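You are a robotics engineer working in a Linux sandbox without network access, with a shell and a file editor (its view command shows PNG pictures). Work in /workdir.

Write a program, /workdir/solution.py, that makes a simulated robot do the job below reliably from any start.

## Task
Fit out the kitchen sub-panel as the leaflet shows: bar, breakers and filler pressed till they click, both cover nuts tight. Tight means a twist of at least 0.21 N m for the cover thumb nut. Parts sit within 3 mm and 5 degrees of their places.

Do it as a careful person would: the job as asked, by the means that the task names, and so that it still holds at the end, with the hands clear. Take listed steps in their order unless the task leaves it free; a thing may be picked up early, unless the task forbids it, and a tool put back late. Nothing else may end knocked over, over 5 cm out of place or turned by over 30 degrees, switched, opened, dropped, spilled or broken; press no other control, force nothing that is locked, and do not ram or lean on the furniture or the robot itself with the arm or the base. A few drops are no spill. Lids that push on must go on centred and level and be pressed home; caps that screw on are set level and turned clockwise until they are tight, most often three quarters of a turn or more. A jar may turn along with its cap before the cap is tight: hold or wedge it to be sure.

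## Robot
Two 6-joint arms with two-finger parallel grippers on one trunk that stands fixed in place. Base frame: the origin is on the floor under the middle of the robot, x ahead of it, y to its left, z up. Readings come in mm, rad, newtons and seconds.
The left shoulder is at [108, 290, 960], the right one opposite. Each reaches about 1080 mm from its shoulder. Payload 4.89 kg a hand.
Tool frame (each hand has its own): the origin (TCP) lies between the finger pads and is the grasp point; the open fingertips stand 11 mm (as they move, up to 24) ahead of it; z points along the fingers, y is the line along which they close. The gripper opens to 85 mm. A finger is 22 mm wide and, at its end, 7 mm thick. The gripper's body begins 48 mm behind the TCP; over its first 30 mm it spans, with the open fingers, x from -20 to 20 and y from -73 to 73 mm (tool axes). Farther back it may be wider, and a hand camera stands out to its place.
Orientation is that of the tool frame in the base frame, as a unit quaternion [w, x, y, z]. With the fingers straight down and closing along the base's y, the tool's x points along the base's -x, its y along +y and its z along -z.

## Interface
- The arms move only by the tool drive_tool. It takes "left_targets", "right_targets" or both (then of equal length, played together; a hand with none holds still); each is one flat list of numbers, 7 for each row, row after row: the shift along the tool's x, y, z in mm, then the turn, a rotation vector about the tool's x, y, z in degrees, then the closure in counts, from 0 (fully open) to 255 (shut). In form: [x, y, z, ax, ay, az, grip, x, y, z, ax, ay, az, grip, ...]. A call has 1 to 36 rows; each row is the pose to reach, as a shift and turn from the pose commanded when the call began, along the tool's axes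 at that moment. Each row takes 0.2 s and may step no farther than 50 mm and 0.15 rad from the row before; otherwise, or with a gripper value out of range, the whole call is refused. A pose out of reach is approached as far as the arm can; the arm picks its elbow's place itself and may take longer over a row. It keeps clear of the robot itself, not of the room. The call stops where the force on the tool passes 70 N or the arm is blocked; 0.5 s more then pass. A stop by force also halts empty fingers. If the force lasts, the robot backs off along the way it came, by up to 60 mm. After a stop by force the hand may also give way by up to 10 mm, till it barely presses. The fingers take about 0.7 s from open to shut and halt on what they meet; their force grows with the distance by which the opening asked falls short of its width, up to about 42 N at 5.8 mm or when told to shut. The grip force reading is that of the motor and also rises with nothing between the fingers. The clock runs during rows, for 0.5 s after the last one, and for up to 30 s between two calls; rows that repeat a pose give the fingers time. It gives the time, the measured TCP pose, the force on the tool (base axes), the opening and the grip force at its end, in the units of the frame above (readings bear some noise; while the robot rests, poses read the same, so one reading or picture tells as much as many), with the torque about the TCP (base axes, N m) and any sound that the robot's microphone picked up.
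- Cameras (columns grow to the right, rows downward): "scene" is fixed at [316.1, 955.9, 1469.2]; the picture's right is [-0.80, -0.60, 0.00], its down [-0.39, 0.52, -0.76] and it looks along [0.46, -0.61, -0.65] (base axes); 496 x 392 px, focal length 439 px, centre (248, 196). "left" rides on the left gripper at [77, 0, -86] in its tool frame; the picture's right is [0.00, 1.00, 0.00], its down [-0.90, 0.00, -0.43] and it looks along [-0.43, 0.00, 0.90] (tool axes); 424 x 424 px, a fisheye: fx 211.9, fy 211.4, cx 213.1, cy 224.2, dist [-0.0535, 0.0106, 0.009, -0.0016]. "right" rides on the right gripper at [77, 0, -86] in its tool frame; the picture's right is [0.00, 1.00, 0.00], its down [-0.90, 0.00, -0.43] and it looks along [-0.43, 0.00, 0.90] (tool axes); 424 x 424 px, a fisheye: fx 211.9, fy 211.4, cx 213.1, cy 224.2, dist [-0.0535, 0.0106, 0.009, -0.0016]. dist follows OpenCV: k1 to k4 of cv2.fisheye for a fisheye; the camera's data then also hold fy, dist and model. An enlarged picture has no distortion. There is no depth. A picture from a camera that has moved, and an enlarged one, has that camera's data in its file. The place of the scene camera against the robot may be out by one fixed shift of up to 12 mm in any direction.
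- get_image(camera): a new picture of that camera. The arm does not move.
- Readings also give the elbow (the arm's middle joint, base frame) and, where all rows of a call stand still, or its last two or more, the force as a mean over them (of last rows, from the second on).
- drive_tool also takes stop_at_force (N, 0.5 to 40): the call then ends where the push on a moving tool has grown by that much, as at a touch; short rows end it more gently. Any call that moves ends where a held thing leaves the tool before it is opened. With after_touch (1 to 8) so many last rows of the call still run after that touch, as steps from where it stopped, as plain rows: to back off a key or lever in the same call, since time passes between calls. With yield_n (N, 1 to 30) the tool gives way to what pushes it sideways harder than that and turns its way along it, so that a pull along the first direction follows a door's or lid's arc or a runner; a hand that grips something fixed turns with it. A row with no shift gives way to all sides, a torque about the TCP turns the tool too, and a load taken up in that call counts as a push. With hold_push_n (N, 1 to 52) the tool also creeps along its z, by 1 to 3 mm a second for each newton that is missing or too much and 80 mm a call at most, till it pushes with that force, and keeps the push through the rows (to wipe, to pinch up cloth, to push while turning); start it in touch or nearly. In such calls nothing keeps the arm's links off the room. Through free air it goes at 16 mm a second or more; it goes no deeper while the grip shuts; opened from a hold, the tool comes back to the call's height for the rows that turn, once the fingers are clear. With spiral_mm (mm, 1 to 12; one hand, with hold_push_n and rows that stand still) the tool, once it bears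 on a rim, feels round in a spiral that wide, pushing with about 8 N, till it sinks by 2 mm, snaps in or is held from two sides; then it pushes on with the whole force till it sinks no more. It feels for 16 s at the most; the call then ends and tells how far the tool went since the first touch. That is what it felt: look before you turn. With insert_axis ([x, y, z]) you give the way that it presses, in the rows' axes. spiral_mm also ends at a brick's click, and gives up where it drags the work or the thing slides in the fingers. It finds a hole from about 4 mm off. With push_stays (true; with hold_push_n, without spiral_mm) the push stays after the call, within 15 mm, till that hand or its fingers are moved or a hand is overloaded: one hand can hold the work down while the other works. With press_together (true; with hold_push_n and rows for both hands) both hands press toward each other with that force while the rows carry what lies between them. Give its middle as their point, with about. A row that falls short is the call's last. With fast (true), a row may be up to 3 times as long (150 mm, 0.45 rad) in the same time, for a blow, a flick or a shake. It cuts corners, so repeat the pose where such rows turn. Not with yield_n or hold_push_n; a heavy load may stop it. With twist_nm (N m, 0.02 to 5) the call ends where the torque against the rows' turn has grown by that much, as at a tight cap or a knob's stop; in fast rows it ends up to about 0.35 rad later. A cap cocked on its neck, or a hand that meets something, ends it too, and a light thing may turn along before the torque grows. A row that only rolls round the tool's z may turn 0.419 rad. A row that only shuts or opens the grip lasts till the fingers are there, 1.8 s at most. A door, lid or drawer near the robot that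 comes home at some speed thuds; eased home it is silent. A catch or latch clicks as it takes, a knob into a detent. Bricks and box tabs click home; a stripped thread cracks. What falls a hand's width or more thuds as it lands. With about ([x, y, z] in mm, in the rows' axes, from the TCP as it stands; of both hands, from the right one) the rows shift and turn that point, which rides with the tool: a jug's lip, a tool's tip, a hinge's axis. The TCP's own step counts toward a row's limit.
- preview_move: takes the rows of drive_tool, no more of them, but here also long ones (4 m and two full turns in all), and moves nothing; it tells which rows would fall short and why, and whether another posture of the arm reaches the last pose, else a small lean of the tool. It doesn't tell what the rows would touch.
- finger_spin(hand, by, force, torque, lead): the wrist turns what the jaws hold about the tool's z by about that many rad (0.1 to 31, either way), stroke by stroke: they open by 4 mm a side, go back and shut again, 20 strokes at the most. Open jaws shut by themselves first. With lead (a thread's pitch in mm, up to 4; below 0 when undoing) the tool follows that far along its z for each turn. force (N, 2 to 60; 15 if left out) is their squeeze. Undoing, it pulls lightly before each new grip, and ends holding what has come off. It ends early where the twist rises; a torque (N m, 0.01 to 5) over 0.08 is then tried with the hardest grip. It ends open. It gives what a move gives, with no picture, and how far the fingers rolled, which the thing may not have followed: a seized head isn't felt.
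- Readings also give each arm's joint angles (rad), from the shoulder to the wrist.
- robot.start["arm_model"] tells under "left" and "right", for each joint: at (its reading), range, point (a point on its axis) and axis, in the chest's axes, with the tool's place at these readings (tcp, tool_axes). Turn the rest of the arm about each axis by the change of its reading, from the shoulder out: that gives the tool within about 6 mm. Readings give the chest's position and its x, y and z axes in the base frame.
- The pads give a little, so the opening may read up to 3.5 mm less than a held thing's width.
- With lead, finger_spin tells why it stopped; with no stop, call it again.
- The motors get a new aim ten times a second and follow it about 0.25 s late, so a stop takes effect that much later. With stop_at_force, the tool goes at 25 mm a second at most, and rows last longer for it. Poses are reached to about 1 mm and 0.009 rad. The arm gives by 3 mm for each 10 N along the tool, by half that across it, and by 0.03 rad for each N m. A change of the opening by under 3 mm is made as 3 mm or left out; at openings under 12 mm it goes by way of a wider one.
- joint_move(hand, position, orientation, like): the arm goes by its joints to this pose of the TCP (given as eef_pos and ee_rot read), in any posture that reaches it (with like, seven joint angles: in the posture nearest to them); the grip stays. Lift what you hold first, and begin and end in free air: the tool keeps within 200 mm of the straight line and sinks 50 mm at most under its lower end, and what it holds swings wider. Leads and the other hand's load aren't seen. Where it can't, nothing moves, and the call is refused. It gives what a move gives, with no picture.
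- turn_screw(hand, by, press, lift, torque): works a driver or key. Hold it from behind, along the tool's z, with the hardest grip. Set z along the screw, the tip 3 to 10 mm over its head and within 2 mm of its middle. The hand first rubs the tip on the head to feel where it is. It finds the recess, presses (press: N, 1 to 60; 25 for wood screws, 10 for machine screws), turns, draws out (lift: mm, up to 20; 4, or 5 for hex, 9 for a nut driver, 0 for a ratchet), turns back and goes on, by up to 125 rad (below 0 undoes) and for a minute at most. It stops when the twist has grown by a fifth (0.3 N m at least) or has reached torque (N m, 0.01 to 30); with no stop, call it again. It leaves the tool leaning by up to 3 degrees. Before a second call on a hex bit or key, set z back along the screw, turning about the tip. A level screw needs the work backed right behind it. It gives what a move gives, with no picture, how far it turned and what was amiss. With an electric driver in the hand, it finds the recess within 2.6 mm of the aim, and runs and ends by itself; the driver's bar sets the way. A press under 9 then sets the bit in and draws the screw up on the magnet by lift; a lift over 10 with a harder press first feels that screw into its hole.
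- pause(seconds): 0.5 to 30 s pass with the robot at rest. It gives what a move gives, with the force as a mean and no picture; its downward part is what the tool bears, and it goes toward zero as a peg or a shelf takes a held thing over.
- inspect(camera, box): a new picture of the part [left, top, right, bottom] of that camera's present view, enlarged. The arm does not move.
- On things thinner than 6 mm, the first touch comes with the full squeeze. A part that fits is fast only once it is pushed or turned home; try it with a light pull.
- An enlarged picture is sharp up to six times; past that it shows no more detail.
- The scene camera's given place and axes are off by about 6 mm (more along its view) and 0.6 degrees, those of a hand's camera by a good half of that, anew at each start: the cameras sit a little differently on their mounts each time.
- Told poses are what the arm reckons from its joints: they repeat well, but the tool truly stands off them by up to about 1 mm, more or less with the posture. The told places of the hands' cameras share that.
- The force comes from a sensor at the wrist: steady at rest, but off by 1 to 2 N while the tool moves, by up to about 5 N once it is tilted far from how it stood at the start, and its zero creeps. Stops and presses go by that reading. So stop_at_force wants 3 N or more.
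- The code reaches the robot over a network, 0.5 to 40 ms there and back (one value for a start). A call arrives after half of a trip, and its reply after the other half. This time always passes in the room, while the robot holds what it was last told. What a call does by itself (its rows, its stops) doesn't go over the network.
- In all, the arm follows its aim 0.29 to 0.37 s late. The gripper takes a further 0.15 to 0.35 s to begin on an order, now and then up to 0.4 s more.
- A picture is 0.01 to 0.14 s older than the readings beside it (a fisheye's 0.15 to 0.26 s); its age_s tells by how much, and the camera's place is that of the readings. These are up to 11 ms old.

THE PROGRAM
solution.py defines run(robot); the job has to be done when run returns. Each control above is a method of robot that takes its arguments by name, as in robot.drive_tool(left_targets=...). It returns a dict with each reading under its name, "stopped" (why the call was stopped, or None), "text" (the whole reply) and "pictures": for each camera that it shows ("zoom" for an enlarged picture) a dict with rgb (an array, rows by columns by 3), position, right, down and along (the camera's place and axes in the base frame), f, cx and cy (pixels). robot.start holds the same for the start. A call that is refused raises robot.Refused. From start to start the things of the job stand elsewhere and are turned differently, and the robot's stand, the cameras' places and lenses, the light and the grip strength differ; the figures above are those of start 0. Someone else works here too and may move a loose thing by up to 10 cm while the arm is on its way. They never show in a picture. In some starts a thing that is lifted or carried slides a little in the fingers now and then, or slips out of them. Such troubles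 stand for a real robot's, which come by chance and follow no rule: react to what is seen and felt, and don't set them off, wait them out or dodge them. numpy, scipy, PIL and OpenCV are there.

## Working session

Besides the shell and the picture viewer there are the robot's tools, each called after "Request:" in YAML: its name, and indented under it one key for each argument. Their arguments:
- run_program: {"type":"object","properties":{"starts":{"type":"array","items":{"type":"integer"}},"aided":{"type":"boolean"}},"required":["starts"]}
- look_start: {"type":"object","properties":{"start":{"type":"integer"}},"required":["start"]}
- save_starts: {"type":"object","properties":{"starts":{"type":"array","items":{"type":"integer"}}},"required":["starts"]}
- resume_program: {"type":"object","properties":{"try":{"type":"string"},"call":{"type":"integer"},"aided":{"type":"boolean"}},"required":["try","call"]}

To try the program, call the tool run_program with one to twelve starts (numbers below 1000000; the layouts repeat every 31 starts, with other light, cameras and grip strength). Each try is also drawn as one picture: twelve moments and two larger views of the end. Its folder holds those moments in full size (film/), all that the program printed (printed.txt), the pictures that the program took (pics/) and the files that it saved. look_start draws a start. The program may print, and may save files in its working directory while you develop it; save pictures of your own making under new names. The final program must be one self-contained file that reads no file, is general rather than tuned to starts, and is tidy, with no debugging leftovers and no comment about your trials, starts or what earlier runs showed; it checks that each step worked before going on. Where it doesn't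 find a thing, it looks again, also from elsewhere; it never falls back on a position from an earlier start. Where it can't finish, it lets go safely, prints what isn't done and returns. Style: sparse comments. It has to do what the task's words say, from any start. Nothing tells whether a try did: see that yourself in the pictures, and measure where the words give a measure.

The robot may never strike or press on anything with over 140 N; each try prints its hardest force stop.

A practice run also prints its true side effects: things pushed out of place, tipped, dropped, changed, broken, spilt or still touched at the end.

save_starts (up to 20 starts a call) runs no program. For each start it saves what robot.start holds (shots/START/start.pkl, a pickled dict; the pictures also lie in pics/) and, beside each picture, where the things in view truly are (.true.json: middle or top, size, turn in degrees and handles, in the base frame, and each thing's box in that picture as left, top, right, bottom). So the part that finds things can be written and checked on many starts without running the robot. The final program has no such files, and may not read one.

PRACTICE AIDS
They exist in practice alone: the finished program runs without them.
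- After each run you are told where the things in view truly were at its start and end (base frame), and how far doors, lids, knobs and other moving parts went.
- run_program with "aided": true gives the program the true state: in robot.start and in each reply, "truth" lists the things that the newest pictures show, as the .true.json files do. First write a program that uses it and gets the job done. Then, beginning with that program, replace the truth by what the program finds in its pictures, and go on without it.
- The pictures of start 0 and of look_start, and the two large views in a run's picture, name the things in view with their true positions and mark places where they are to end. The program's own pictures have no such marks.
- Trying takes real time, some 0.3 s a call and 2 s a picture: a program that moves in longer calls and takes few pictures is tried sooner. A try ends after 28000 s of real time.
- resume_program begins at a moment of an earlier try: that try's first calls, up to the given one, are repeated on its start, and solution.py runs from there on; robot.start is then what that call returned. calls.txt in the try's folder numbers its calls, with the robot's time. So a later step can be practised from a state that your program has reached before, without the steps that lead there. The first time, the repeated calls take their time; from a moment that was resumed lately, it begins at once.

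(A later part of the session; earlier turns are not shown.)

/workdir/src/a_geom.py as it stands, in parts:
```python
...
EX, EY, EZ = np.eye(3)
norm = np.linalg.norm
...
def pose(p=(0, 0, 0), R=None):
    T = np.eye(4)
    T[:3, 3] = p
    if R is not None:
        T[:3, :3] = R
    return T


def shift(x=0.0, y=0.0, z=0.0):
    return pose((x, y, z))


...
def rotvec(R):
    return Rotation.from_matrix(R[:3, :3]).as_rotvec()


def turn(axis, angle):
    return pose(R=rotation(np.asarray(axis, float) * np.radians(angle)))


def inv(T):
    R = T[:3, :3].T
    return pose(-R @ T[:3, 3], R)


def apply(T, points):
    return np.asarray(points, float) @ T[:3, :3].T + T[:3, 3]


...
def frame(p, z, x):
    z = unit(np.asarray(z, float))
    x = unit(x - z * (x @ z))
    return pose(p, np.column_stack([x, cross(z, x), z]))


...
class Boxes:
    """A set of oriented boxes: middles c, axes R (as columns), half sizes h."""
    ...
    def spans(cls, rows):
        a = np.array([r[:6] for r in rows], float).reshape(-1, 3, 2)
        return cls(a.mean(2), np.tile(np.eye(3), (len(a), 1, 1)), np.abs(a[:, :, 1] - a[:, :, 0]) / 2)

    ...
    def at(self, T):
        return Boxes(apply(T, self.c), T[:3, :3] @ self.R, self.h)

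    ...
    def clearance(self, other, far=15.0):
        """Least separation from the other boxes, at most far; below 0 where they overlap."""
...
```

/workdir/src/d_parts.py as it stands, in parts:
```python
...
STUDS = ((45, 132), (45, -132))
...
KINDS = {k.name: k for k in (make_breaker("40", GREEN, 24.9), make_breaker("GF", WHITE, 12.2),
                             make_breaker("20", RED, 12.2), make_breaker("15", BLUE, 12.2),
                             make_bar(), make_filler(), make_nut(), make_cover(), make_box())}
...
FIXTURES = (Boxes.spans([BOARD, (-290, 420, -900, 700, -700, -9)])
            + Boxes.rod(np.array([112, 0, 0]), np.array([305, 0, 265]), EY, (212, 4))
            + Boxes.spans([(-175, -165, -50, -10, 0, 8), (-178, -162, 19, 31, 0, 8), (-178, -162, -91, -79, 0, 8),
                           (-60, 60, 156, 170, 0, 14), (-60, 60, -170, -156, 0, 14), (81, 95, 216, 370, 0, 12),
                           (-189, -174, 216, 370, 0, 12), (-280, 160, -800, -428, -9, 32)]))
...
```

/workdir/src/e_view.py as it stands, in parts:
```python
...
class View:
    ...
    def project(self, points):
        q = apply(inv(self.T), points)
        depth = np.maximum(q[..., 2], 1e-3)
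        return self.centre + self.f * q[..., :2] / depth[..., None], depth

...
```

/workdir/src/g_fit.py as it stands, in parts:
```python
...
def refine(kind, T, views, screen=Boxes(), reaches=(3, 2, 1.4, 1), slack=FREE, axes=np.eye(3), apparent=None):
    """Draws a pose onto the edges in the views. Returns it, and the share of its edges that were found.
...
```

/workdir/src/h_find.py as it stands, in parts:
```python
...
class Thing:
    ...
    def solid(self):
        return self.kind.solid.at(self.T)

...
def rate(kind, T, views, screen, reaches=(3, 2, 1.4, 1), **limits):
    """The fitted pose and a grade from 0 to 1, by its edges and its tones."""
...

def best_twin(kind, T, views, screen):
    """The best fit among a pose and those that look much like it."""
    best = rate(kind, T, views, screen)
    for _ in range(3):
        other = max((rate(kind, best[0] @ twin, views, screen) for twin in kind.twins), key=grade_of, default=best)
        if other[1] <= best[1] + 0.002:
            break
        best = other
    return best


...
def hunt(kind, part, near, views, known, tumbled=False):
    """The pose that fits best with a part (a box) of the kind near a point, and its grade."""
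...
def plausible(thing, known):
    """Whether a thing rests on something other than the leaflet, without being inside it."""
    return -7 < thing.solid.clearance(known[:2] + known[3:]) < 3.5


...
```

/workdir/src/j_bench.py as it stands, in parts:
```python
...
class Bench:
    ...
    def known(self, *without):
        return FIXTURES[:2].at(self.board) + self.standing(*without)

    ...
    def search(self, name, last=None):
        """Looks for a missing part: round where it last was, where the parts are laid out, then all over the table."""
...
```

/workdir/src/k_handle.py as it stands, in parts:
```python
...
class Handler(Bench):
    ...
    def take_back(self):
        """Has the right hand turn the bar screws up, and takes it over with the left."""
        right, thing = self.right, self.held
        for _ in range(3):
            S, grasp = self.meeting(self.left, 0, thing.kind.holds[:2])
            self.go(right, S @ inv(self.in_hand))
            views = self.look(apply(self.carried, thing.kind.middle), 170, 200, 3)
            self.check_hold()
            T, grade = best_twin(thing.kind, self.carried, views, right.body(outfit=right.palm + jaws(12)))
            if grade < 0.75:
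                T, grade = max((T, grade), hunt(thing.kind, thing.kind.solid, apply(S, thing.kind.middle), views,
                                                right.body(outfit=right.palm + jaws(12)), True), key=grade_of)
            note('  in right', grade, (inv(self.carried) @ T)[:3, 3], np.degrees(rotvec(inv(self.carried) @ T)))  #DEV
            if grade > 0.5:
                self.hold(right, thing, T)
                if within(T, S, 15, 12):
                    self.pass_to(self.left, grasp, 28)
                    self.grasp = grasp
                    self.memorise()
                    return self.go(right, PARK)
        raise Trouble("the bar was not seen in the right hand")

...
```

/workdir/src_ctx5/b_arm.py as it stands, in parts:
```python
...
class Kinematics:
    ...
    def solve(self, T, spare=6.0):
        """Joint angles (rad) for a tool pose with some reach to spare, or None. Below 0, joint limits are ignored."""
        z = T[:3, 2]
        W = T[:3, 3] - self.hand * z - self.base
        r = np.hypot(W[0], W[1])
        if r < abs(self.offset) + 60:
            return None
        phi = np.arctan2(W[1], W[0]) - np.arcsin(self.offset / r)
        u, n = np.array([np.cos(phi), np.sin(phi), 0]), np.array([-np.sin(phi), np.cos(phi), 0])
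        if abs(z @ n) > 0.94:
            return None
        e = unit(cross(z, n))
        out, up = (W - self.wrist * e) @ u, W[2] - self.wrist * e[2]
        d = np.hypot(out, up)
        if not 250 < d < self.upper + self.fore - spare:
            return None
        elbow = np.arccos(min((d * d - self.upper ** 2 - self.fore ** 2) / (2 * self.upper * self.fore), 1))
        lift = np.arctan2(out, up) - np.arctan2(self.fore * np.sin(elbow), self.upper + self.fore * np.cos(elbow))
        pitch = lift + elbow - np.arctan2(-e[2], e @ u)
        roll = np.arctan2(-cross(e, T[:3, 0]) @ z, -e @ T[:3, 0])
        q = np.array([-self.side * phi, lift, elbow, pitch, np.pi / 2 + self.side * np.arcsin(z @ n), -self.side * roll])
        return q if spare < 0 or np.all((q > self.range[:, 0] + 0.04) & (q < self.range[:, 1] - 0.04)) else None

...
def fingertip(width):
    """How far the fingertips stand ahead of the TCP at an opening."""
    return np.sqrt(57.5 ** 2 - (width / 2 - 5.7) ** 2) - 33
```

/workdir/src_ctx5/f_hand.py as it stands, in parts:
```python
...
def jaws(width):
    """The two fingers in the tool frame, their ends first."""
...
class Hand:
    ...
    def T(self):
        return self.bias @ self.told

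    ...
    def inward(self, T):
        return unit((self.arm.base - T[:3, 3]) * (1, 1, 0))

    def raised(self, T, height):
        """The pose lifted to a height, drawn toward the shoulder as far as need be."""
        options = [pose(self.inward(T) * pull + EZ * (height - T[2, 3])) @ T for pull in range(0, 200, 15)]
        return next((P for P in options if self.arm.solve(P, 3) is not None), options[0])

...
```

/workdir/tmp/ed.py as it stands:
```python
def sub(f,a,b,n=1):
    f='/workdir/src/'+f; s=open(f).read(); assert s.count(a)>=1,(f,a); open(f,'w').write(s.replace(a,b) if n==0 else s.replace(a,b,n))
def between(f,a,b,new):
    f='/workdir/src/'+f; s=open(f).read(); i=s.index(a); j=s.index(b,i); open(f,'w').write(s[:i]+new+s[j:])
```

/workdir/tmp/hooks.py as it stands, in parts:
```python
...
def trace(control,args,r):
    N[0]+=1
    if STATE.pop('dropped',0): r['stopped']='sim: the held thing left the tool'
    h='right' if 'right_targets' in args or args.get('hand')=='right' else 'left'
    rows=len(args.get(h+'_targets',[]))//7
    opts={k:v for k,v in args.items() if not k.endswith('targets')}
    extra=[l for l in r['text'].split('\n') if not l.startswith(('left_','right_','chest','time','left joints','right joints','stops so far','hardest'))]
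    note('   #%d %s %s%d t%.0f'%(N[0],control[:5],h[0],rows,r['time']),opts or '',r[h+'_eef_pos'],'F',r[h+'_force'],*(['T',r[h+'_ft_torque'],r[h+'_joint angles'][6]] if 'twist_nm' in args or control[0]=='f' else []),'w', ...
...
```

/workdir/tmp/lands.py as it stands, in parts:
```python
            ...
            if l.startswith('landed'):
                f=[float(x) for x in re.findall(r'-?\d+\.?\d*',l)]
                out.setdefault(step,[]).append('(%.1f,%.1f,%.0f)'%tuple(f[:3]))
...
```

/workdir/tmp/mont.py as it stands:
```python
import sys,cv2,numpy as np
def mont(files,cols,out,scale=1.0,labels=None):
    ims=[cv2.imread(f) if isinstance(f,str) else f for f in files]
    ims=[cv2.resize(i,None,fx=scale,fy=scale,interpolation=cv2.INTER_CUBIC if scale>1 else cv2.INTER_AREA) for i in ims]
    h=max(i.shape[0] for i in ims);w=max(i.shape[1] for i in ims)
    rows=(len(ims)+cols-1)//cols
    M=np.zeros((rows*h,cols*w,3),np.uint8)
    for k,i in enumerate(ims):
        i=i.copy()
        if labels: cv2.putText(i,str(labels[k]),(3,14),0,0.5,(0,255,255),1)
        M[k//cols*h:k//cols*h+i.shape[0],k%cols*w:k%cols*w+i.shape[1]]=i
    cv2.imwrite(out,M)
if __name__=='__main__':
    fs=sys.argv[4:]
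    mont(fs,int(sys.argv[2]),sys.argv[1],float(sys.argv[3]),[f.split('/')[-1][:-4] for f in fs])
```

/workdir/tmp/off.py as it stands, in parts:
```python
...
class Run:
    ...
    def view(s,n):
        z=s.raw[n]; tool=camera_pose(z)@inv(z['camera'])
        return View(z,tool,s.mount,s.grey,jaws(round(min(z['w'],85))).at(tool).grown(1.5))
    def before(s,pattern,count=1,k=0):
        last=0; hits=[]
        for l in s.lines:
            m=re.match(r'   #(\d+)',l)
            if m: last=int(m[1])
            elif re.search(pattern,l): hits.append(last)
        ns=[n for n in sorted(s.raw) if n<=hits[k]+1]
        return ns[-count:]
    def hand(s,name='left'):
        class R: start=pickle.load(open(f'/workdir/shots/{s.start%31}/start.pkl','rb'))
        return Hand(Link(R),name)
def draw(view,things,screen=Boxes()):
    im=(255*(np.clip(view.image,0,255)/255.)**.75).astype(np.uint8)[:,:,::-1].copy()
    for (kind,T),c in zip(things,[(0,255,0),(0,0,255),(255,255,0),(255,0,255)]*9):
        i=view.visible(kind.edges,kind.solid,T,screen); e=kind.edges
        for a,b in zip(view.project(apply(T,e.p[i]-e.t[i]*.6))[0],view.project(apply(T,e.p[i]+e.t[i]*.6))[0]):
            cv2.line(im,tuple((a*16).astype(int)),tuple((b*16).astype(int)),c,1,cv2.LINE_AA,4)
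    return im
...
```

```bash
cd /workdir && cat > tmp/t12.py <<'E'
from off import *
r=Run('025_start62')
ns=r.before(r'box \[-0.5   0.07',4)
B=r.box
ims=[]
def crop(v,p,things,half=40,s=4):
    im=draw(v,things); u=v.project(p)[0].astype(int)
    im=cv2.copyMakeBorder(im,half,half,half,half,0)[u[1]:u[1]+2*half,u[0]:u[0]+2*half]
    return cv2.resize(im,None,fx=s,fy=s,interpolation=cv2.INTER_CUBIC)
for k,n in enumerate(ns):
    v=r.view(n); ims.append(crop(v,apply(B,(*STUDS[k//2],66)),[]))
for k in range(4):
    n=r.before(r'^  box .* 0\.(28|29|30|31)$',1,k)[0]
    v=r.view(n); ims.append(crop(v,apply(B,(*STUDS[min(k,1)],66)),[],80,2))
mont(ims,4,'/workdir/tmp/m.png',1.0)
E
cd tmp && python3 t12.py
```

```text
(no output)
```

View /workdir/tmp/m.png

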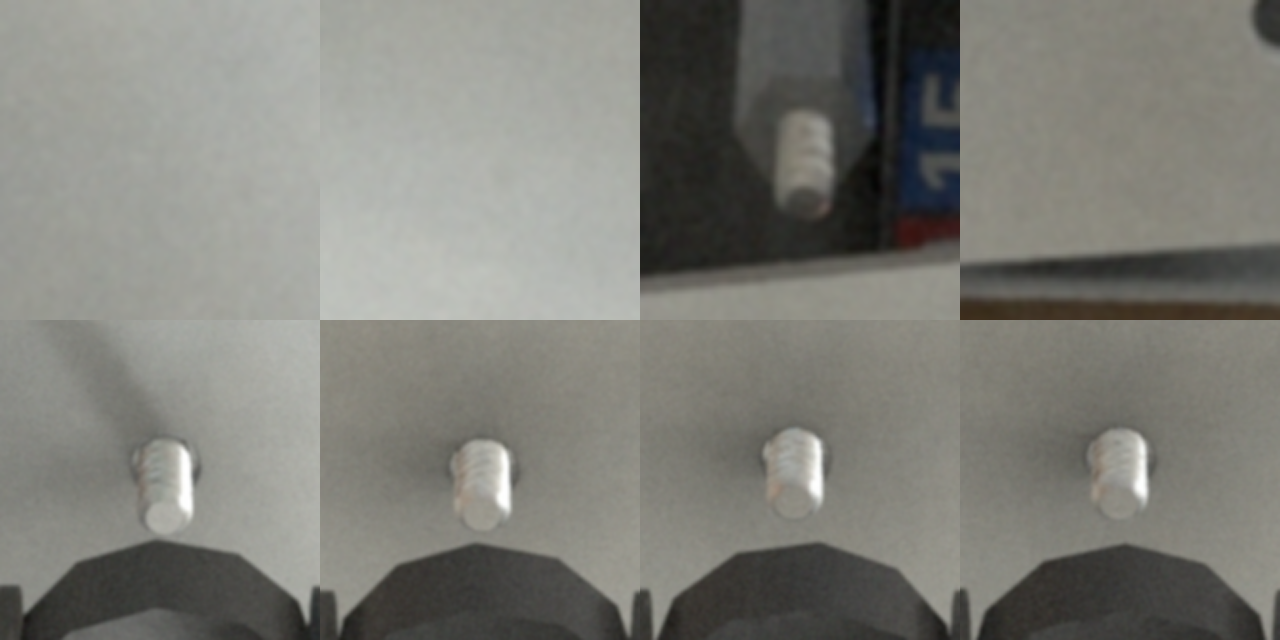

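```bash
cd /workdir && cat > tmp/t13.py <<'E'
import glob,re,numpy as np
from scipy.optimize import least_squares
import matplotlib; matplotlib.use('Agg'); import matplotlib.pyplot as plt
B=[]
for f in sorted(glob.glob('/workdir/runs/025*/trace.txt')):
    step='';batch=[];prev=''
    for l in open(f):
        if l.startswith('STEP'): step=l.strip()
        if 'nut' not in step: continue
        if l.startswith('shut'):
            if len(batch)>2: B.append((f[14:25],np.array(batch)))
            batch=[]
        if l.startswith('landed'):
            p=[float(x) for x in re.findall(r'-?\d+\.?\d*',prev.split('}')[1])[:6]]
            batch.append(p[:2]+[float(re.findall(r'-?\d+\.?\d*',l)[2])]+p[3:6])
        prev=l
    if len(batch)>2: B.append((f[14:25],np.array(batch)))
fig,ax=plt.subplots(2,4,figsize=(16,8))
for (n,b),a in zip(B,ax.flat):
    s=a.scatter(b[:,0],b[:,1],c=b[:,2],vmin=9.5,vmax=13,s=200,cmap='jet'); a.set_aspect('equal'); a.set_title(n)
    for i,r in enumerate(b): a.text(r[0],r[1],'%.1f'%r[2],fontsize=9)
plt.tight_layout(); plt.savefig('/workdir/tmp/m.png',dpi=80)
E
python3 tmp/t13.py
```

```text
Traceback (most recent call last):
  File "/workdir/tmp/t13.py", line 3, in <module>
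    import matplotlib; matplotlib.use('Agg'); import matplotlib.pyplot as plt
    ^^^^^^^^^^^^^^^^^
ModuleNotFoundError: No module named 'matplotlib'
```

View /workdir/tmp/m.png

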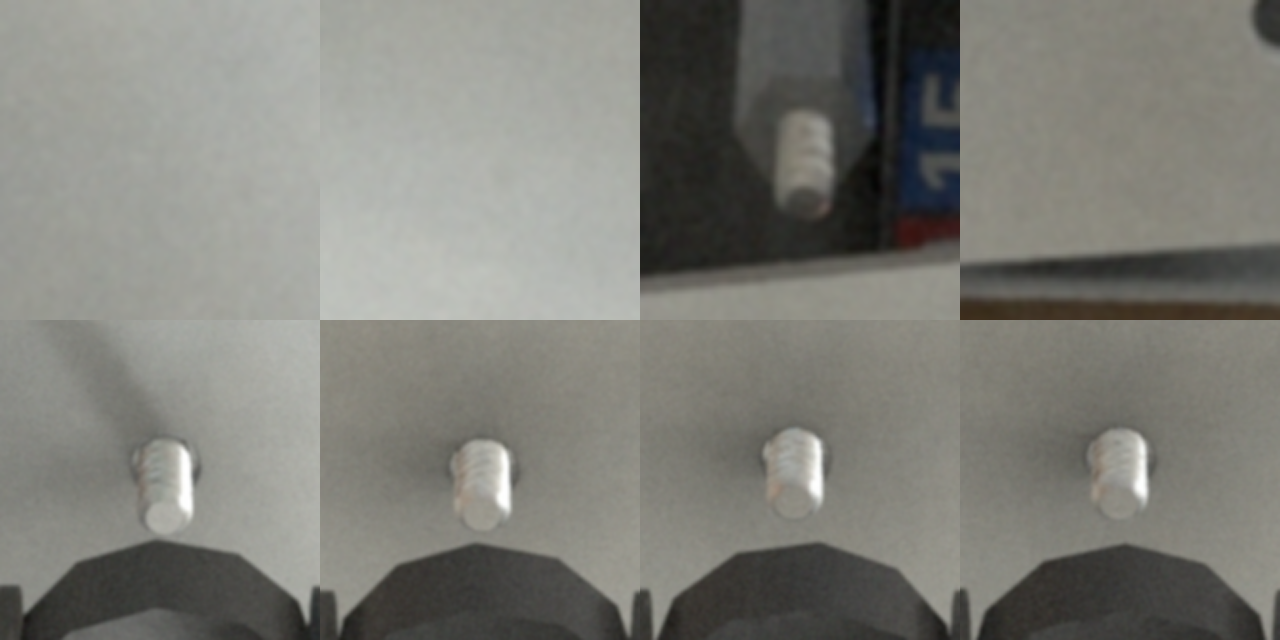

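```bash
cd /workdir && sed -i '/matplotlib/d; /^fig,ax/,$d' tmp/t13.py && cat >> tmp/t13.py <<'E'
np.set_printoptions(precision=2,suppress=True,linewidth=200)
for n,b in B:
    m=b[:,2]>9
    A=np.c_[b[m,:2]-b[m,:2].mean(0),np.ones(m.sum())]; k,*_=np.linalg.lstsq(A,b[m,2],rcond=None)
    print(n,len(b),'mean',b[m,:3].mean(0),'slope',k[:2],'rms',np.std(A@k-b[m,2]).round(2),'meanF',b[m,3:].mean(0),'last',b[-1,:3])
for n,b in B[4:]:
    print(n); print(b[:,:3].T)
E
python3 tmp/t13.py; for s in 68 72; do sed -n '/^STEP left thumb/,$p' runs/025_start$s/trace.txt | grep -B1 -A1 "^landed" | grep -B1 -A1 "^landed.* [3-6]\.[0-9 ]*\] \[" | cut -c1-150; done
```

```text
025_start62 16 mean [901.86 226.82  11.32] slope [0.61 0.5 ] rms 0.16 meanF [ 0.03 -0.43  2.17] last [901.4 227.5  11.2]
025_start62 16 mean [901.57 227.08  11.44] slope [0.84 0.44] rms 0.12 meanF [ 0.33 -0.25  2.19] last [901.7 226.1  11.3]
025_start62 16 mean [901.79 226.84  11.53] slope [0.88 0.36] rms 0.11 meanF [ 0.19 -0.58  2.24] last [902.9 226.2  12.4]
025_start62 16 mean [902.09 226.88  11.51] slope [0.85 0.31] rms 0.13 meanF [ 0.11 -0.69  1.89] last [902.5 226.3  11.7]
025_start68 16 mean [895.73 504.56  11.96] slope [ 0.76 -0.36] rms 0.1 meanF [-0.15  0.6  -0.21] last [895.7  505.3   11.78]
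025_start68 8 mean [896.13 504.69  11.26] slope [ 0.9  -0.18] rms 0.07 meanF [-0.4   0.51 -0.49] last [894.3  505.     5.03]
025_start68 3 mean [902.1 241.   10.1] slope [0.1 0.2] rms 0.0 meanF [-0.15  0.6  -1.6 ] last [900.8  241.     4.87]
025_start72 16 mean [899.46 221.34  10.73] slope [ 0.68 -0.77] rms 0.26 meanF [-0.31  0.19  0.46] last [899.1 221.1  10.8]
025_start68
[[895.2  895.4  895.6  896.3  896.8  895.1  895.4  895.3  896.8  896.5  895.8  895.4  894.9  896.1  895.3  895.7 ]
 [504.9  504.5  504.8  503.7  504.9  504.4  505.2  504.3  504.4  503.8  505.4  504.2  504.4  503.2  505.5  505.3 ]
 [ 11.38  11.69  11.88  12.88  12.78  11.48  11.58  11.68  12.68  12.68  11.58  11.78  11.48  12.78  11.28  11.78]]
025_start68
[[895.8  895.8  896.1  895.9  897.1  896.1  896.1  894.3 ]
 [504.4  505.1  505.2  504.5  504.9  504.3  504.4  505.  ]
 [ 11.1   10.9   11.1   11.1   12.13  11.33  11.13   5.03]]
025_start68
[[902.3  901.9  900.8 ]
 [241.4  240.6  241.  ]
 [ 10.2   10.     4.87]]
025_start72
[[899.3 899.3 900.  899.  899.5 899.3 899.5 899.1 899.6 899.3 899.6 899.5 899.7 900.3 899.3 899.1]
 [221.6 221.6 221.5 221.3 221.4 221.3 221.5 221.6 221.2 221.4 221.  221.  221.9 221.  221.1 221.1]
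 [ 10.7  11.   11.3  10.2  10.5  10.7  10.2  10.2  10.9  10.2  11.1  11.3  10.3  11.4  10.8  10.8]]
   #749 drive l24 t1708 {'stop_at_force': 5} [894.3, 505.0, 847.9] F [0.1, 0.7, -1.0] w 26.00 51.00 STOP stopped in row 16 (left hand): force got 
landed [-1.67  0.35  5.03] [-0.12  0.    0.14] for [-1.2 -0.  -0. ]
   #750 finge l0 t1777 {'hand': 'left', 'by': 25, 'force': 25, 'torque': 0.3, 'lead': 1.0} [893.8, 504.9, 846.2] F [0.1, 0.5, -1.6] T [-0.1, 0.04, -0.
--
   #799 drive l24 t1959 {'stop_at_force': 5} [900.8, 241.0, 849.7] F [-0.3, 1.6, -0.3] w 26.00 50.70 STOP stopped in row 16 (left hand): force got 
landed [-0.27  0.44  4.87] [ 0.23 -0.23 -0.09] for [-0.6 -0.3 -0. ]
   #800 finge l0 t2028 {'hand': 'left', 'by': 25, 'force': 25, 'torque': 0.3, 'lead': 1.0} [901.4, 241.3, 847.4] F [0.4, 0.8, -1.3] T [-0.12, 0.09, -0
   #512 drive l24 t1252 {'stop_at_force': 5} [903.7, 486.1, 849.5] F [0.2, 0.3, 1.2] w 26.00 59.00 STOP stopped in row 15 (left hand): force got 
landed [ 0.75 -0.1   5.4 ] [-0.01  0.   -0.  ] for [-0. -0. -0.]
   #513 finge l0 t1318 {'hand': 'left', 'by': 25, 'force': 25, 'torque': 0.3, 'lead': 1.0} [903.0, 486.2, 847.2] F [-0.2, -0.2, 0.2] T [0.0, -0.04, 0.
--
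   #941 drive l24 t2547 {'stop_at_force': 5} [900.0, 222.1, 849.3] F [0.0, -0.1, 0.9] w 27.60 58.40 STOP stopped in row 15 (left hand): force got 
landed [-0.8   0.67  5.3 ] [-0.11  0.23 -0.12] for [-0. -0. -0.]
   #942 finge l0 t2615 {'hand': 'left', 'by': 25, 'force': 25, 'torque': 0.3, 'lead': 1.0} [899.5, 222.0, 846.7] F [0.1, -0.6, 0.4] T [0.05, -0.02, 0.
```

```bash
cd /workdir && echo '{}' > tmp/meddle.json && cp -r src src_ctx6 && cat > tmp/e1.py <<'E'
from ed import *
sub('b_arm.py','if not 250 < d < self.upper','if not (100 if spare < 0 else 250) < d < self.upper')
sub('b_arm.py','Below 0, joint limits are ignored.','Below 0, limits are eased.')
sub('f_hand.py','''drawn toward the shoulder as far as need be."""
        options = [pose(self.inward(T) * pull + EZ * (height - T[2, 3])) @ T for pull in range(0, 200, 15)]''','''shifted toward or from the shoulder as far as need be."""
        options = [pose(self.inward(T) * pull + EZ * (height - T[2, 3])) @ T for pull in sorted(range(-120, 200, 15), key=abs)]''')
sub('h_find.py','''    """Whether a thing rests on something other than the leaflet, without being inside it."""
    return -7 < thing.solid.clearance(known[:2] + known[3:]) < 3.5''','''    """Whether a thing rests on something other than the leaflet, without being inside anything bulky."""
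    supports = known[:2] + known[3:]
    return thing.solid.clearance(supports) < 3.5 and thing.solid.clearance(supports[supports.h.prod(1) > 320]) > -7''')
E
cd tmp && python3 e1.py; cd ..; sed -n '/^class Boxes/,/^def /p' src/a_geom.py; head -20 src/a_geom.py; python3 - <<'E'
import sys; sys.path[:0]=['/workdir/src','/workdir/tmp']
from l_job import *
for k in KINDS.values(): print(k.name, k.solid.h.prod(1).round())
print(FIXTURES.h.prod(1).round())
E
```

```text
class Boxes:
    """A set of oriented boxes: middles c, axes R (as columns), half sizes h."""

    def __init__(self, c=(), R=(), h=()):
        self.c = np.reshape(np.asarray(c, float), (-1, 3))
        self.R = np.reshape(np.asarray(R, float), (-1, 3, 3))
        self.h = np.reshape(np.asarray(h, float), (-1, 3))

    @classmethod
    def spans(cls, rows):
        a = np.array([r[:6] for r in rows], float).reshape(-1, 3, 2)
        return cls(a.mean(2), np.tile(np.eye(3), (len(a), 1, 1)), np.abs(a[:, :, 1] - a[:, :, 0]) / 2)

    @classmethod
    def rod(cls, a, b, side, half):
        T = frame((a + b) / 2, b - a, side)
        return cls(T[:3, 3], T[:3, :3], (half[0], half[1], norm(b - a) / 2))

    @classmethod
    def join(cls, sets):
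        sets = list(sets) or [cls()]
        return cls(*(np.concatenate([getattr(s, k) for s in sets]) for k in "cRh"))

    def __add__(self, other):
        return Boxes.join([self, other])

    def __len__(self):
        return len(self.c)

    def __getitem__(self, i):
        return Boxes(self.c[i], self.R[i], self.h[i])

    def at(self, T):
        return Boxes(apply(T, self.c), T[:3, :3] @ self.R, self.h)

    def grown(self, by):
        return Boxes(self.c, self.R, np.maximum(self.h + by, 0.01))

    def corners(self):
        signs = np.array(list(itertools.product((-1, 1), repeat=3)))
        return (self.c[:, None] + (signs * self.h[:, None]) @ self.R.transpose(0, 2, 1)).reshape(-1, 3)

    def extents(self):
        return (np.abs(self.R) @ self.h[:, :, None])[:, :, 0]

    def clearance(self, other, far=15.0):
        """Least separation from the other boxes, at most far; below 0 where they overlap."""
        d = other.c[None] - self.c[:, None]
        i, j = np.nonzero((np.abs(d) - self.extents()[:, None] - other.extents()[None]).max(2) < far)
        if not len(i):
            return far
        A, B = self.R[i].transpose(0, 2, 1), other.R[j].transpose(0, 2, 1)
        edge = np.cross(A[:, :, None], B[:, None]).reshape(-1, 9, 3)
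        axes = np.concatenate([A, B, edge], 1)
        size = norm(axes, axis=2)
        apart = (np.abs(axes @ d[i, j][:, :, None]) - np.abs(axes @ self.R[i]) @ self.h[i][:, :, None]
                 - np.abs(axes @ other.R[j]) @ other.h[j][:, :, None])[:, :, 0]
        return min(far, np.where(size > 1e-3, apart / (size + 1e-12), -1e9).max(1).min())

    def cast(self, eye, rays):
        """For each ray from the eye: after how many of its lengths it meets a box (inf for never), and which."""
        if not len(self) or not len(rays):
            return np.full(len(rays), np.inf), np.zeros(len(rays), int)
        middle = unit(unit(rays).mean(0))
        spread = np.arccos(np.clip((unit(rays) @ middle).min(), -1, 1))
        reach = norm(self.c - eye, axis=1)
        cone = np.arcsin(np.minimum(norm(self.h, axis=1) / reach, 1))
        off = np.arccos(np.clip((self.c - eye) @ middle / reach, -1, 1))
        index = np.nonzero((off < spread + cone) | (cone > 1.57) | (off == off.min()))[0]
        near = self[index]
        o = (eye - near.c)[:, None] @ near.R
        d = rays @ near.R + 1e-9
        t0, t1 = (-near.h[:, None] - o) / d, (near.h[:, None] - o) / d
        lo, hi = np.minimum(t0, t1), np.maximum(t0, t1)
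        enter = np.maximum(np.maximum(lo[..., 0], lo[..., 1]), lo[..., 2])
        leave = np.minimum(np.minimum(hi[..., 0], hi[..., 1]), hi[..., 2])
        enter = np.where((enter < leave) & (leave > 0), enter, np.inf)
        return enter.min(0), index[enter.argmin(0)]

    def hide(self, eye, points):
        return self.cast(eye, points - eye)[0] < 1


"""Fits out the kitchen sub-panel: neutral bar, breakers, cover, filler plate, thumb nuts.

Lengths are in mm, angles in degrees unless named otherwise, poses are 4x4 matrices in the base frame.
"""
import collections
import contextlib
import functools
import itertools

import cv2
import numpy as np
from scipy.spatial.transform import Rotation

EX, EY, EZ = np.eye(3)
norm = np.linalg.norm


import sys; sys.path.insert(0, '/workdir/tmp'); from hooks import trace, keep, note, meddle, snapshot, STATE  #DEV
class Trouble(Exception):
    """A step did not work out. cost tells how much of the patience for that step it uses up."""
40 [20269.  4382.   340.]
GF [9931. 2147.  112.]
20 [9931. 2147.  112.]
15 [9931. 2147.  112.]
bar [3900.]
filler [1220.  494.  864.]
nut [312. 312. 553.  72.]
cover [ 2625.  4569. 12183.   476.   476.  1511.]
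box [ 6742.  6742.  4132.  4132. 22088. 43560. 10368.  4814.  6190.  1257.
   104.  1257.   104.  1257.   104.  1257.   104.  1257.   104.  1257.
   104.  1257.   104.  1257.   104.  1257.   104.  1257.   104.  1026.
   148.  1026.   148.]
[4.93538e+05 9.81220e+07 1.39001e+05 4.00000e+02 1.92000e+02 1.92000e+02
 2.94000e+03 2.94000e+03 3.23400e+03 3.46500e+03 8.38860e+05]
```

```bash
cd /workdir && cat > tmp/e1.py <<'E'
from ed import *
sub('h_find.py','supports.h.prod(1) > 320','supports.h.prod(1) > 200')
sub('h_find.py','''def best_twin(kind, T, views, screen):
    """The best fit among a pose and those that look much like it."""
    best = rate(kind, T, views, screen)
    for _ in range(3):
        other = max((rate(kind, best[0] @ twin, views, screen) for twin in kind.twins), key=grade_of, default=best)
''','''def best_twin(kind, T, views, screen, reach=60):
    """The best fit among a pose and those within reach of it that look much like it."""
    best = rate(kind, T, views, screen)
    for _ in range(3):
        twins = [P for P in (best[0] @ twin for twin in kind.twins) if norm(apply(P, kind.middle) - apply(T, kind.middle)) < reach]
        other = max((rate(kind, P, views, screen) for P in twins), key=grade_of, default=best)
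''')
E
cd tmp && python3 e1.py && cat > t12.py <<'E'
from off import *
r=Run('025_start73')
ns=r.before('in right',3); views=[r.view(n) for n in ns]
kind=KINDS['bar']
right=r.hand('right')
# true-ish pose by hunt
near=np.array([707,165,910.])
T,g=hunt(kind,kind.solid,near,views,Boxes.spans([(0,1,0,1,0,1)]),True); print(g,apply(T,kind.middle))
for y in (-24,-12,0,12,24,36,48,60,72):
  for s in (1,-1):
    P,g=rate(kind,T@shift(y=s*y),views,Boxes()); print(s*y,round(g,2),refine(kind,P,views)[1].round(2),apply(P,kind.middle).round(1))
E
python3 t12.py
```

```text
0.6372101057983589 [674.28505508 138.7131427  936.7464986 ]
-24 0.62 0.62 [693.  146.3 924. ]
24 0.63 0.58 [655.4 131.3 949.7]
-12 0.63 0.62 [683.7 142.5 930.4]
12 0.63 0.63 [664.8 135.  943.2]
0 0.65 0.65 [674.3 138.8 936.8]
0 0.65 0.65 [674.3 138.8 936.8]
12 0.63 0.63 [664.8 135.  943.2]
-12 0.63 0.62 [683.7 142.5 930.4]
24 0.63 0.58 [655.4 131.3 949.7]
-24 0.62 0.62 [693.  146.3 924. ]
36 0.64 0.63 [646.1 127.5 956.1]
-36 0.64 0.64 [702.5 150.1 917.6]
48 0.64 0.63 [636.8 123.9 962.3]
-48 0.64 0.64 [711.8 154.1 911.4]
60 0.64 0.67 [626.4 121.3 967.7]
-60 0.62 0.62 [721.1 157.5 905.1]
72 0.69 0.68 [617.4 117.3 975.7]
-72 0.62 0.63 [730.7 161.3 898.5]
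```

```bash
cd /workdir/tmp && cat > t12.py <<'E'
from off import *
r=Run('025_start73')
ns=r.before('in right',3); views=[r.view(n) for n in ns]
kind=KINDS['bar']
near=np.array([707,165,910.])
T,g=hunt(kind,kind.solid,near,views,Boxes.spans([(0,1,0,1,0,1)]),True); print(g,apply(T,kind.middle),T[:3,2])
T=rate(kind,T@shift(y=-48),views,Boxes())[0]
mont([cv2.resize(draw(v,[(kind,T)]),None,fx=1.4,fy=1.4) for v in views],3,'/workdir/tmp/m.png',1.0)
E
python3 t12.py; grep -h "in right" ../runs/02[1-5]*/trace.txt
```

```text
0.6372101057983589 [674.28505508 138.7131427  936.7464986 ] [ 0.56871398 -0.02216583  0.82223664]
  in right 0.94 [-0.97  0.04 -0.73] [ 0.2  -0.36 -0.01]
  in right 0.92 [ 0.07 -0.1  -0.8 ] [ 0.07 -0.49  0.07]
  in right 0.94 [0.48 0.58 1.83] [0.01 0.08 0.34]
  in right 0.90 [ 1.35 -1.34 -2.41] [-0.06 -0.15  0.38]
  in right 0.86 [ 1.23 -0.6  -0.73] [-0.59 -0.63  0.17]
  in right 0.83 [-0.11 -0.17 -1.52] [0.06 0.14 0.04]
  in right 0.96 [ 0.41 -1.96  0.7 ] [-1.12 -0.31  0.07]
  in right 0.92 [-0.5  -0.39  0.92] [-0.01  0.27 -0.22]
  in right 0.87 [-0.46 -0.27  0.32] [ 0.1  -0.28 -0.01]
  in right 0.94 [-0.42 -0.12 -1.03] [-0.32  0.3   0.04]
  in right 0.94 [ 0.05 -0.38 -0.95] [ 0.02 -0.03  0.24]
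  in right 0.94 [-0.51  0.14  0.4 ] [ 0.07 -0.16 -0.05]
  in right 0.94 [-0.03 -0.25 -3.05] [ 2.08 -0.67 -0.03]
  in right 0.91 [-0.13  0.31  0.3 ] [-0.37  0.   -0.12]
  in right 0.92 [ 0.36  0.52 -1.37] [ 0.15 -0.3  -0.2 ]
  in right 0.86 [ 0.46 20.9  -1.76] [ 2.32 -0.02 -0.12]
  in right 0.91 [  0.02 -23.84   0.57] [0.07 0.65 0.05]
  in right 0.93 [-0.04 -0.21 -0.74] [ 0.05 -0.67  0.  ]
  in right 0.92 [-0.16  0.38 -1.27] [ 0.06 -0.13  0.01]
  in right 0.87 [ 0.94 -0.46  0.28] [-0.28  0.2   0.21]
  in right 0.90 [ 0.05 -0.16 -1.12] [-0.12  0.4   0.19]
  in right 0.91 [ 0.34 -0.23 -0.34] [ 0.13 -0.22 -0.02]
  in right 0.95 [ 0.8  -0.09 -1.17] [-0.21  0.22  0.11]
  in right 0.92 [-1.09  0.22  0.  ] [ 0.03  0.28 -0.02]
  in right 0.86 [ 1.01  0.5  -0.34] [0.17 0.42 0.07]
  in right 0.91 [ 1.17 -0.69  0.85] [-0.21 -0.2   0.26]
  in right 0.91 [ 0.8   0.16 -2.12] [ 0.16  0.28 -0.17]
  in right 0.89 [-0.64  1.26 -2.41] [-3.3   0.46 -0.05]
  in right 0.90 [-0.28 -0.79 -1.36] [-0.13 -0.24 -0.02]
  in right 0.91 [ 0.44  0.55 -2.7 ] [-0.17  0.24 -0.1 ]
  in right 0.89 [ 0.09 -0.37 -1.27] [0.01 0.49 0.01]
  in right 0.91 [ 0.   -0.55  1.13] [ 0.22 -0.35 -0.23]
  in right 0.82 [0.32 0.26 0.81] [-0.21  0.16  0.12]
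  in right 0.88 [ 0.34 -0.05 -1.27] [ 0.03 -0.49 -0.38]
  in right 0.92 [-0.82 -0.36 -0.32] [ 0.26  0.51 -0.09]
  in right 0.93 [-0.14 -0.38 -2.33] [ 0.38 -0.32  0.02]
  in right 0.90 [ 0.4   0.45 -1.59] [-0.07 -0.42  0.03]
  in right 0.89 [-0.41 -0.22 -0.44] [0.2  0.63 0.14]
  in right 0.90 [ 0.77 -0.01  0.79] [-0.32 -0.35  0.11]
  in right 0.94 [-0.29 -0.34 -1.24] [-0.17  0.33  0.13]
  in right 0.90 [ 1.67 -0.39 -1.71] [-0.13 -0.79  0.15]
  in right 0.86 [ 1.2  -0.42  0.41] [-0.15  0.34  0.07]
  in right 0.88 [ 1.02 -2.07 -1.86] [ 0.31 -1.05  0.33]
  in right 0.93 [-0.77 -0.16  1.03] [ 0.08 -0.37 -0.  ]
  in right 0.94 [ 0.98 -0.05 -1.12] [ 0.09  0.52 -0.2 ]
  in right 0.91 [ 1.14 -0.31  0.  ] [-0.62 -0.52  0.02]
  in right 0.89 [-1.54 -0.43  0.43] [ 0.2   1.03 -0.09]
  in right 0.85 [-0.41  0.58 -0.95] [ 0.52  0.83 -0.04]
  in right 0.80 [-0.53 71.81 -2.08] [0.99 0.64 0.67]
```

View /workdir/tmp/m.png

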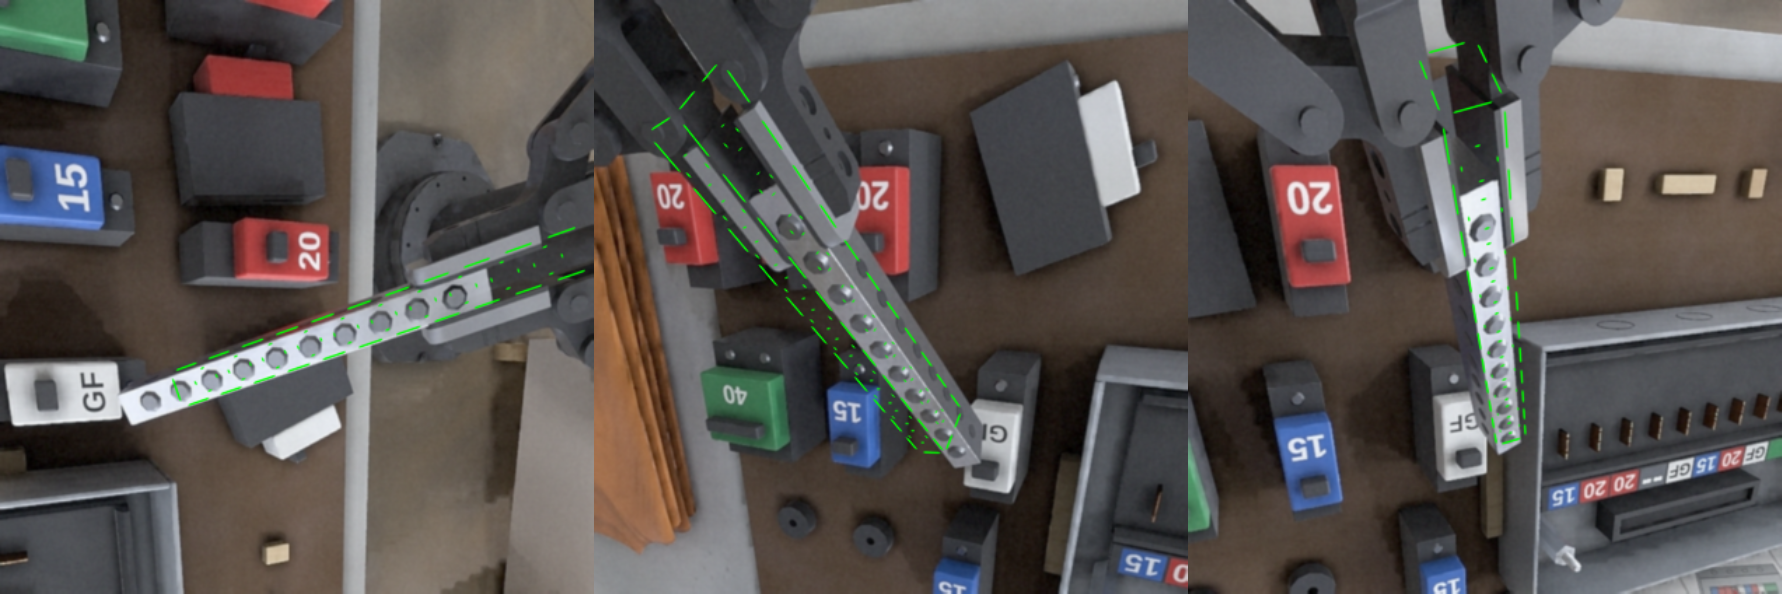

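```bash
cd /workdir/tmp && grep -H -B3 -A8 "in right.*\( 20.9 \|-23.84\)" ../runs/02[1-5]*/trace.txt | grep -v "   #" | cut -c1-150;  cat > t12.py <<'E'
from off import *
import glob
kind=KINDS['bar']; ims=[]
for name in ['025_start73']+[f.split('/')[3] for f in glob.glob('/workdir/runs/02[1-5]*/trace.txt') if re.search(r'in right.*( 20.9 |-23.84)',open(f).read())]:
    r=Run(name); right=r.hand('right')
    ns=r.before('in right',3); views=[r.view(n) for n in ns]
    point=apply(r.box,(-120,-220,140)); back=right.arm.base-point
    fits=[]
    for swing in (0,-20,20):
        S=pose(point) @ turn(EZ, np.degrees(np.arctan2(-back[0], back[1])) + swing) @ turn(EX, 30) @ shift(z=-10)
        fits.append((*rate(kind,S,views,Boxes()),S))
    T,g,S=max(fits,key=grade_of)
    G=shift(z=10)@ frame((0, 43 + fingertip(12), 0), -EY, EZ)
    scr=(right.palm+jaws(12)).at(T@G)
    print(name,g,[(y,round(rate(kind,T@shift(y=y),views,scr)[1],2)) for y in range(-24,73,12)])
    ims+=[draw(v,[(kind,T)],scr) for v in views]
mont(ims,3,'/workdir/tmp/m.png',1.0)
E
python3 t12.py
```

```text
../runs/023_start3/trace.txt:  in right 0.86 [ 0.46 20.9  -1.76] [ 2.32 -0.02 -0.12]
../runs/023_start3/trace.txt:  in right 0.91 [  0.02 -23.84   0.57] [0.07 0.65 0.05]
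../runs/023_start3/trace.txt-  in right 0.93 [-0.04 -0.21 -0.74] [ 0.05 -0.67  0.  ]
025_start73 0.5700745594053707 [(-24, np.float64(0.56)), (-12, np.float64(0.58)), (0, np.float64(0.59)), (12, np.float64(0.61)), (24, np.float64(0.63)), (36, np.float64(0.65)), (48, np.float64(0.64)), (60, np.float64(0.65)), (72, np.float64(0.66))]
023_start3 0.40918128629789124 [(-24, np.float64(0.41)), (-12, np.float64(0.41)), (0, np.float64(0.44)), (12, np.float64(0.41)), (24, np.float64(0.42)), (36, np.float64(0.42)), (48, np.float64(0.44)), (60, np.float64(0.46)), (72, np.float64(0.45))]
```

View /workdir/tmp/m.png

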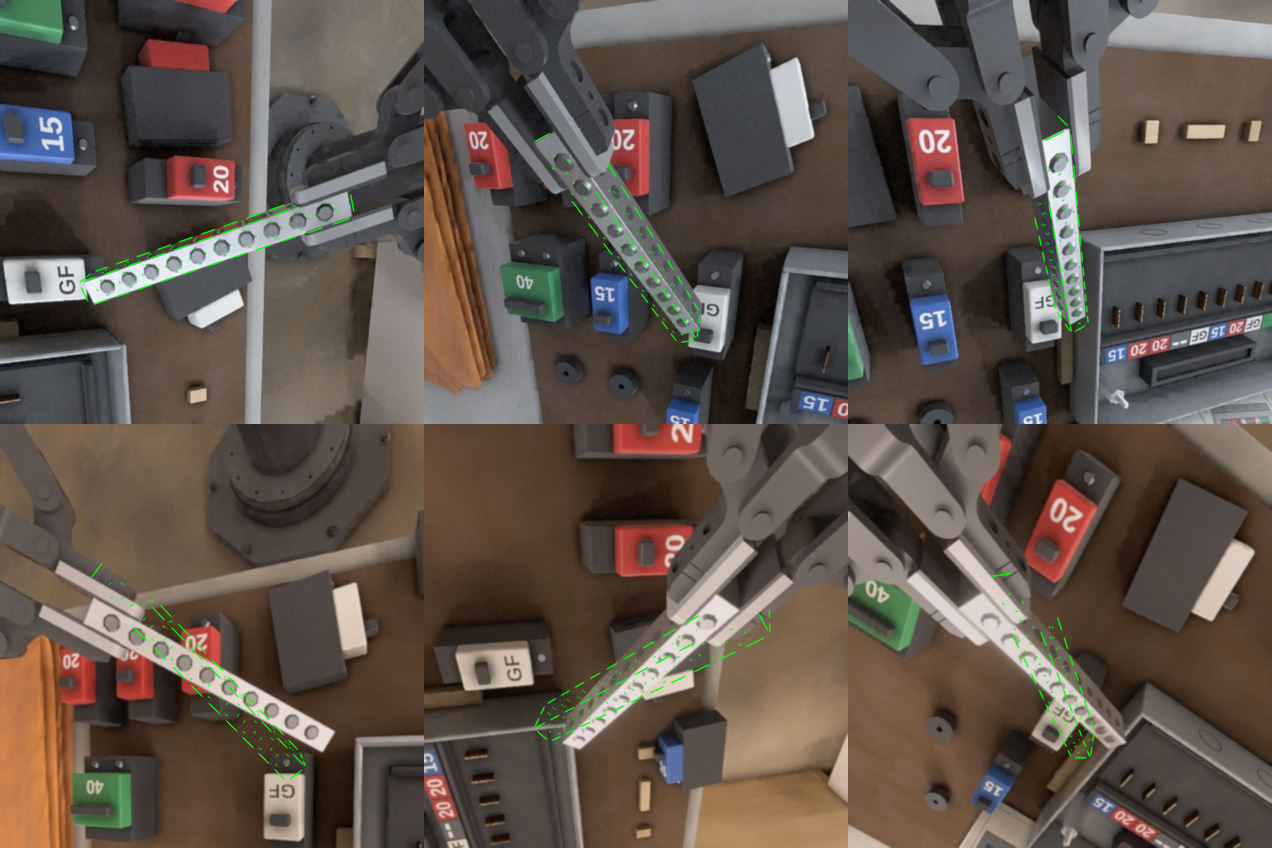

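```bash
cd /workdir/tmp && cat > t12.py <<'E'
from off import *
import glob
kind=KINDS['bar']; ims=[]
r=Run('025_start73'); right=r.hand('right')
ns=r.before('in right',3); views=[r.view(n) for n in ns]
point=apply(r.box,(-120,-220,140)); back=right.arm.base-point
S=pose(point) @ turn(EZ, np.degrees(np.arctan2(-back[0], back[1]))) @ turn(EX, 30) @ shift(z=-10)
G=shift(z=10)@ frame((0, 43 + fingertip(12), 0), -EY, EZ)
scr=(right.palm+jaws(12)).at(S@G)
for reach in (60,15):
    T,g=best_twin(kind,S,views,scr,reach); print(reach,g,(inv(S)@T)[:3,3],np.degrees(rotvec(inv(S)@T)))
for z in (0,-2,-4):
    T,g=rate(kind,S@shift(z=z),views,scr); print(z,g,(inv(S)@T)[:3,3],np.degrees(rotvec(inv(S)@T)))
print([(y,round(float(rate(kind,T@shift(y=y),views,scr)[1]),2)) for y in range(-24,73,12)])
ims+=[cv2.resize(draw(v,[(kind,T)],scr),None,fx=1.4,fy=1.4) for v in views]
mont(ims,3,'/workdir/tmp/m.png',1.0)
E
python3 t12.py
```

```text
60 0.6369563792725542 [-3.03046264 48.05098239 19.05249791] [ 1.36479793e-02  1.60882521e+02 -3.80427356e-01]
15 0.589173991536783 [-3.26271261 -0.48269281 19.30558819] [  0.5026579  161.33735104   0.5953521 ]
0 0.4920593969121663 [ 0.02094424 -0.04459112 -0.23406523] [ 0.15653691 -0.0926475   0.02500261]
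-2 0.4940437294445491 [ 0.3604836   0.5232231  -1.68628988] [ 0.48245132 -1.24982299 -0.02641058]
-4 0.5253350428843064 [-0.12828535  0.13096782 -3.57824451] [-0.34256586  0.17121497  0.24665098]
[(-24, 0.52), (-12, 0.54), (0, 0.53), (12, 0.55), (24, 0.56), (36, 0.56), (48, 0.63), (60, 0.57), (72, 0.63)]
```

View /workdir/tmp/m.png

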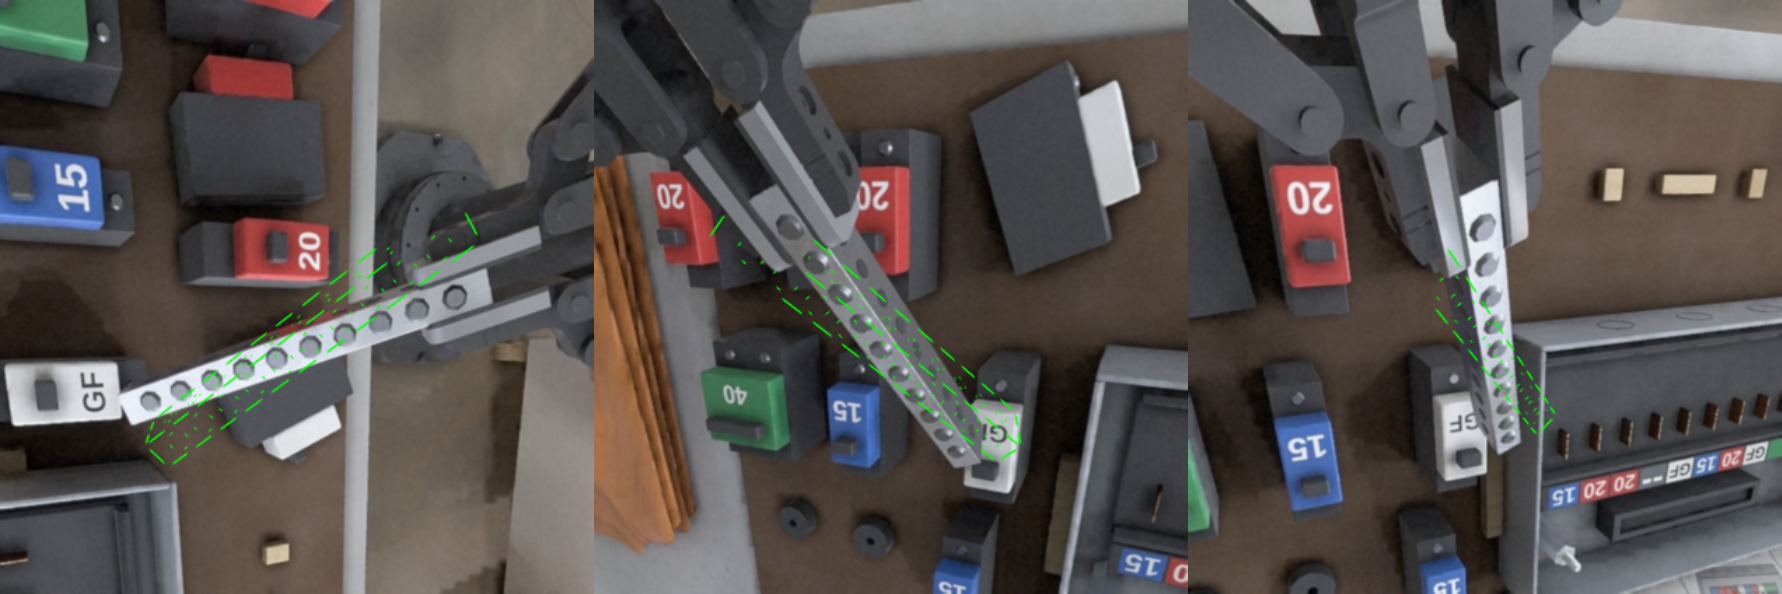

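```bash
cd /workdir/tmp && sed -i 's/back\[1\]))) @ turn(EX/back[1]))+SW) @ turn(EX/; s/^kind=KINDS/SW=-20; kind=KINDS/' t12.py && python3 t12.py
```

```text
60 0.6939593020649523 [ 0.75797963 48.1887292  17.44419462] [  1.09866406 179.37543327  -1.59523368]
15 0.7087122534888016 [ 2.2613447  11.91834845 19.24381738] [  -0.63297473 -173.22544211    1.29813527]
0 0.5812179351600136 [ 0.03750298 -0.45244896 -0.57647478] [-0.50353701 -0.51601036 -0.07872839]
-2 0.6850346369632508 [ 0.70408527 -0.48398628 -2.58976923] [ 0.13549911 -1.06293378 -0.18777589]
-4 0.8477328469066083 [ 0.76298288 -0.11478964 -4.06860958] [ 1.55249968 -0.05235061  0.28974153]
[(-24, 0.74), (-12, 0.8), (0, 0.86), (12, 0.83), (24, 0.82), (36, 0.82), (48, 0.81), (60, 0.8), (72, 0.8)]
```

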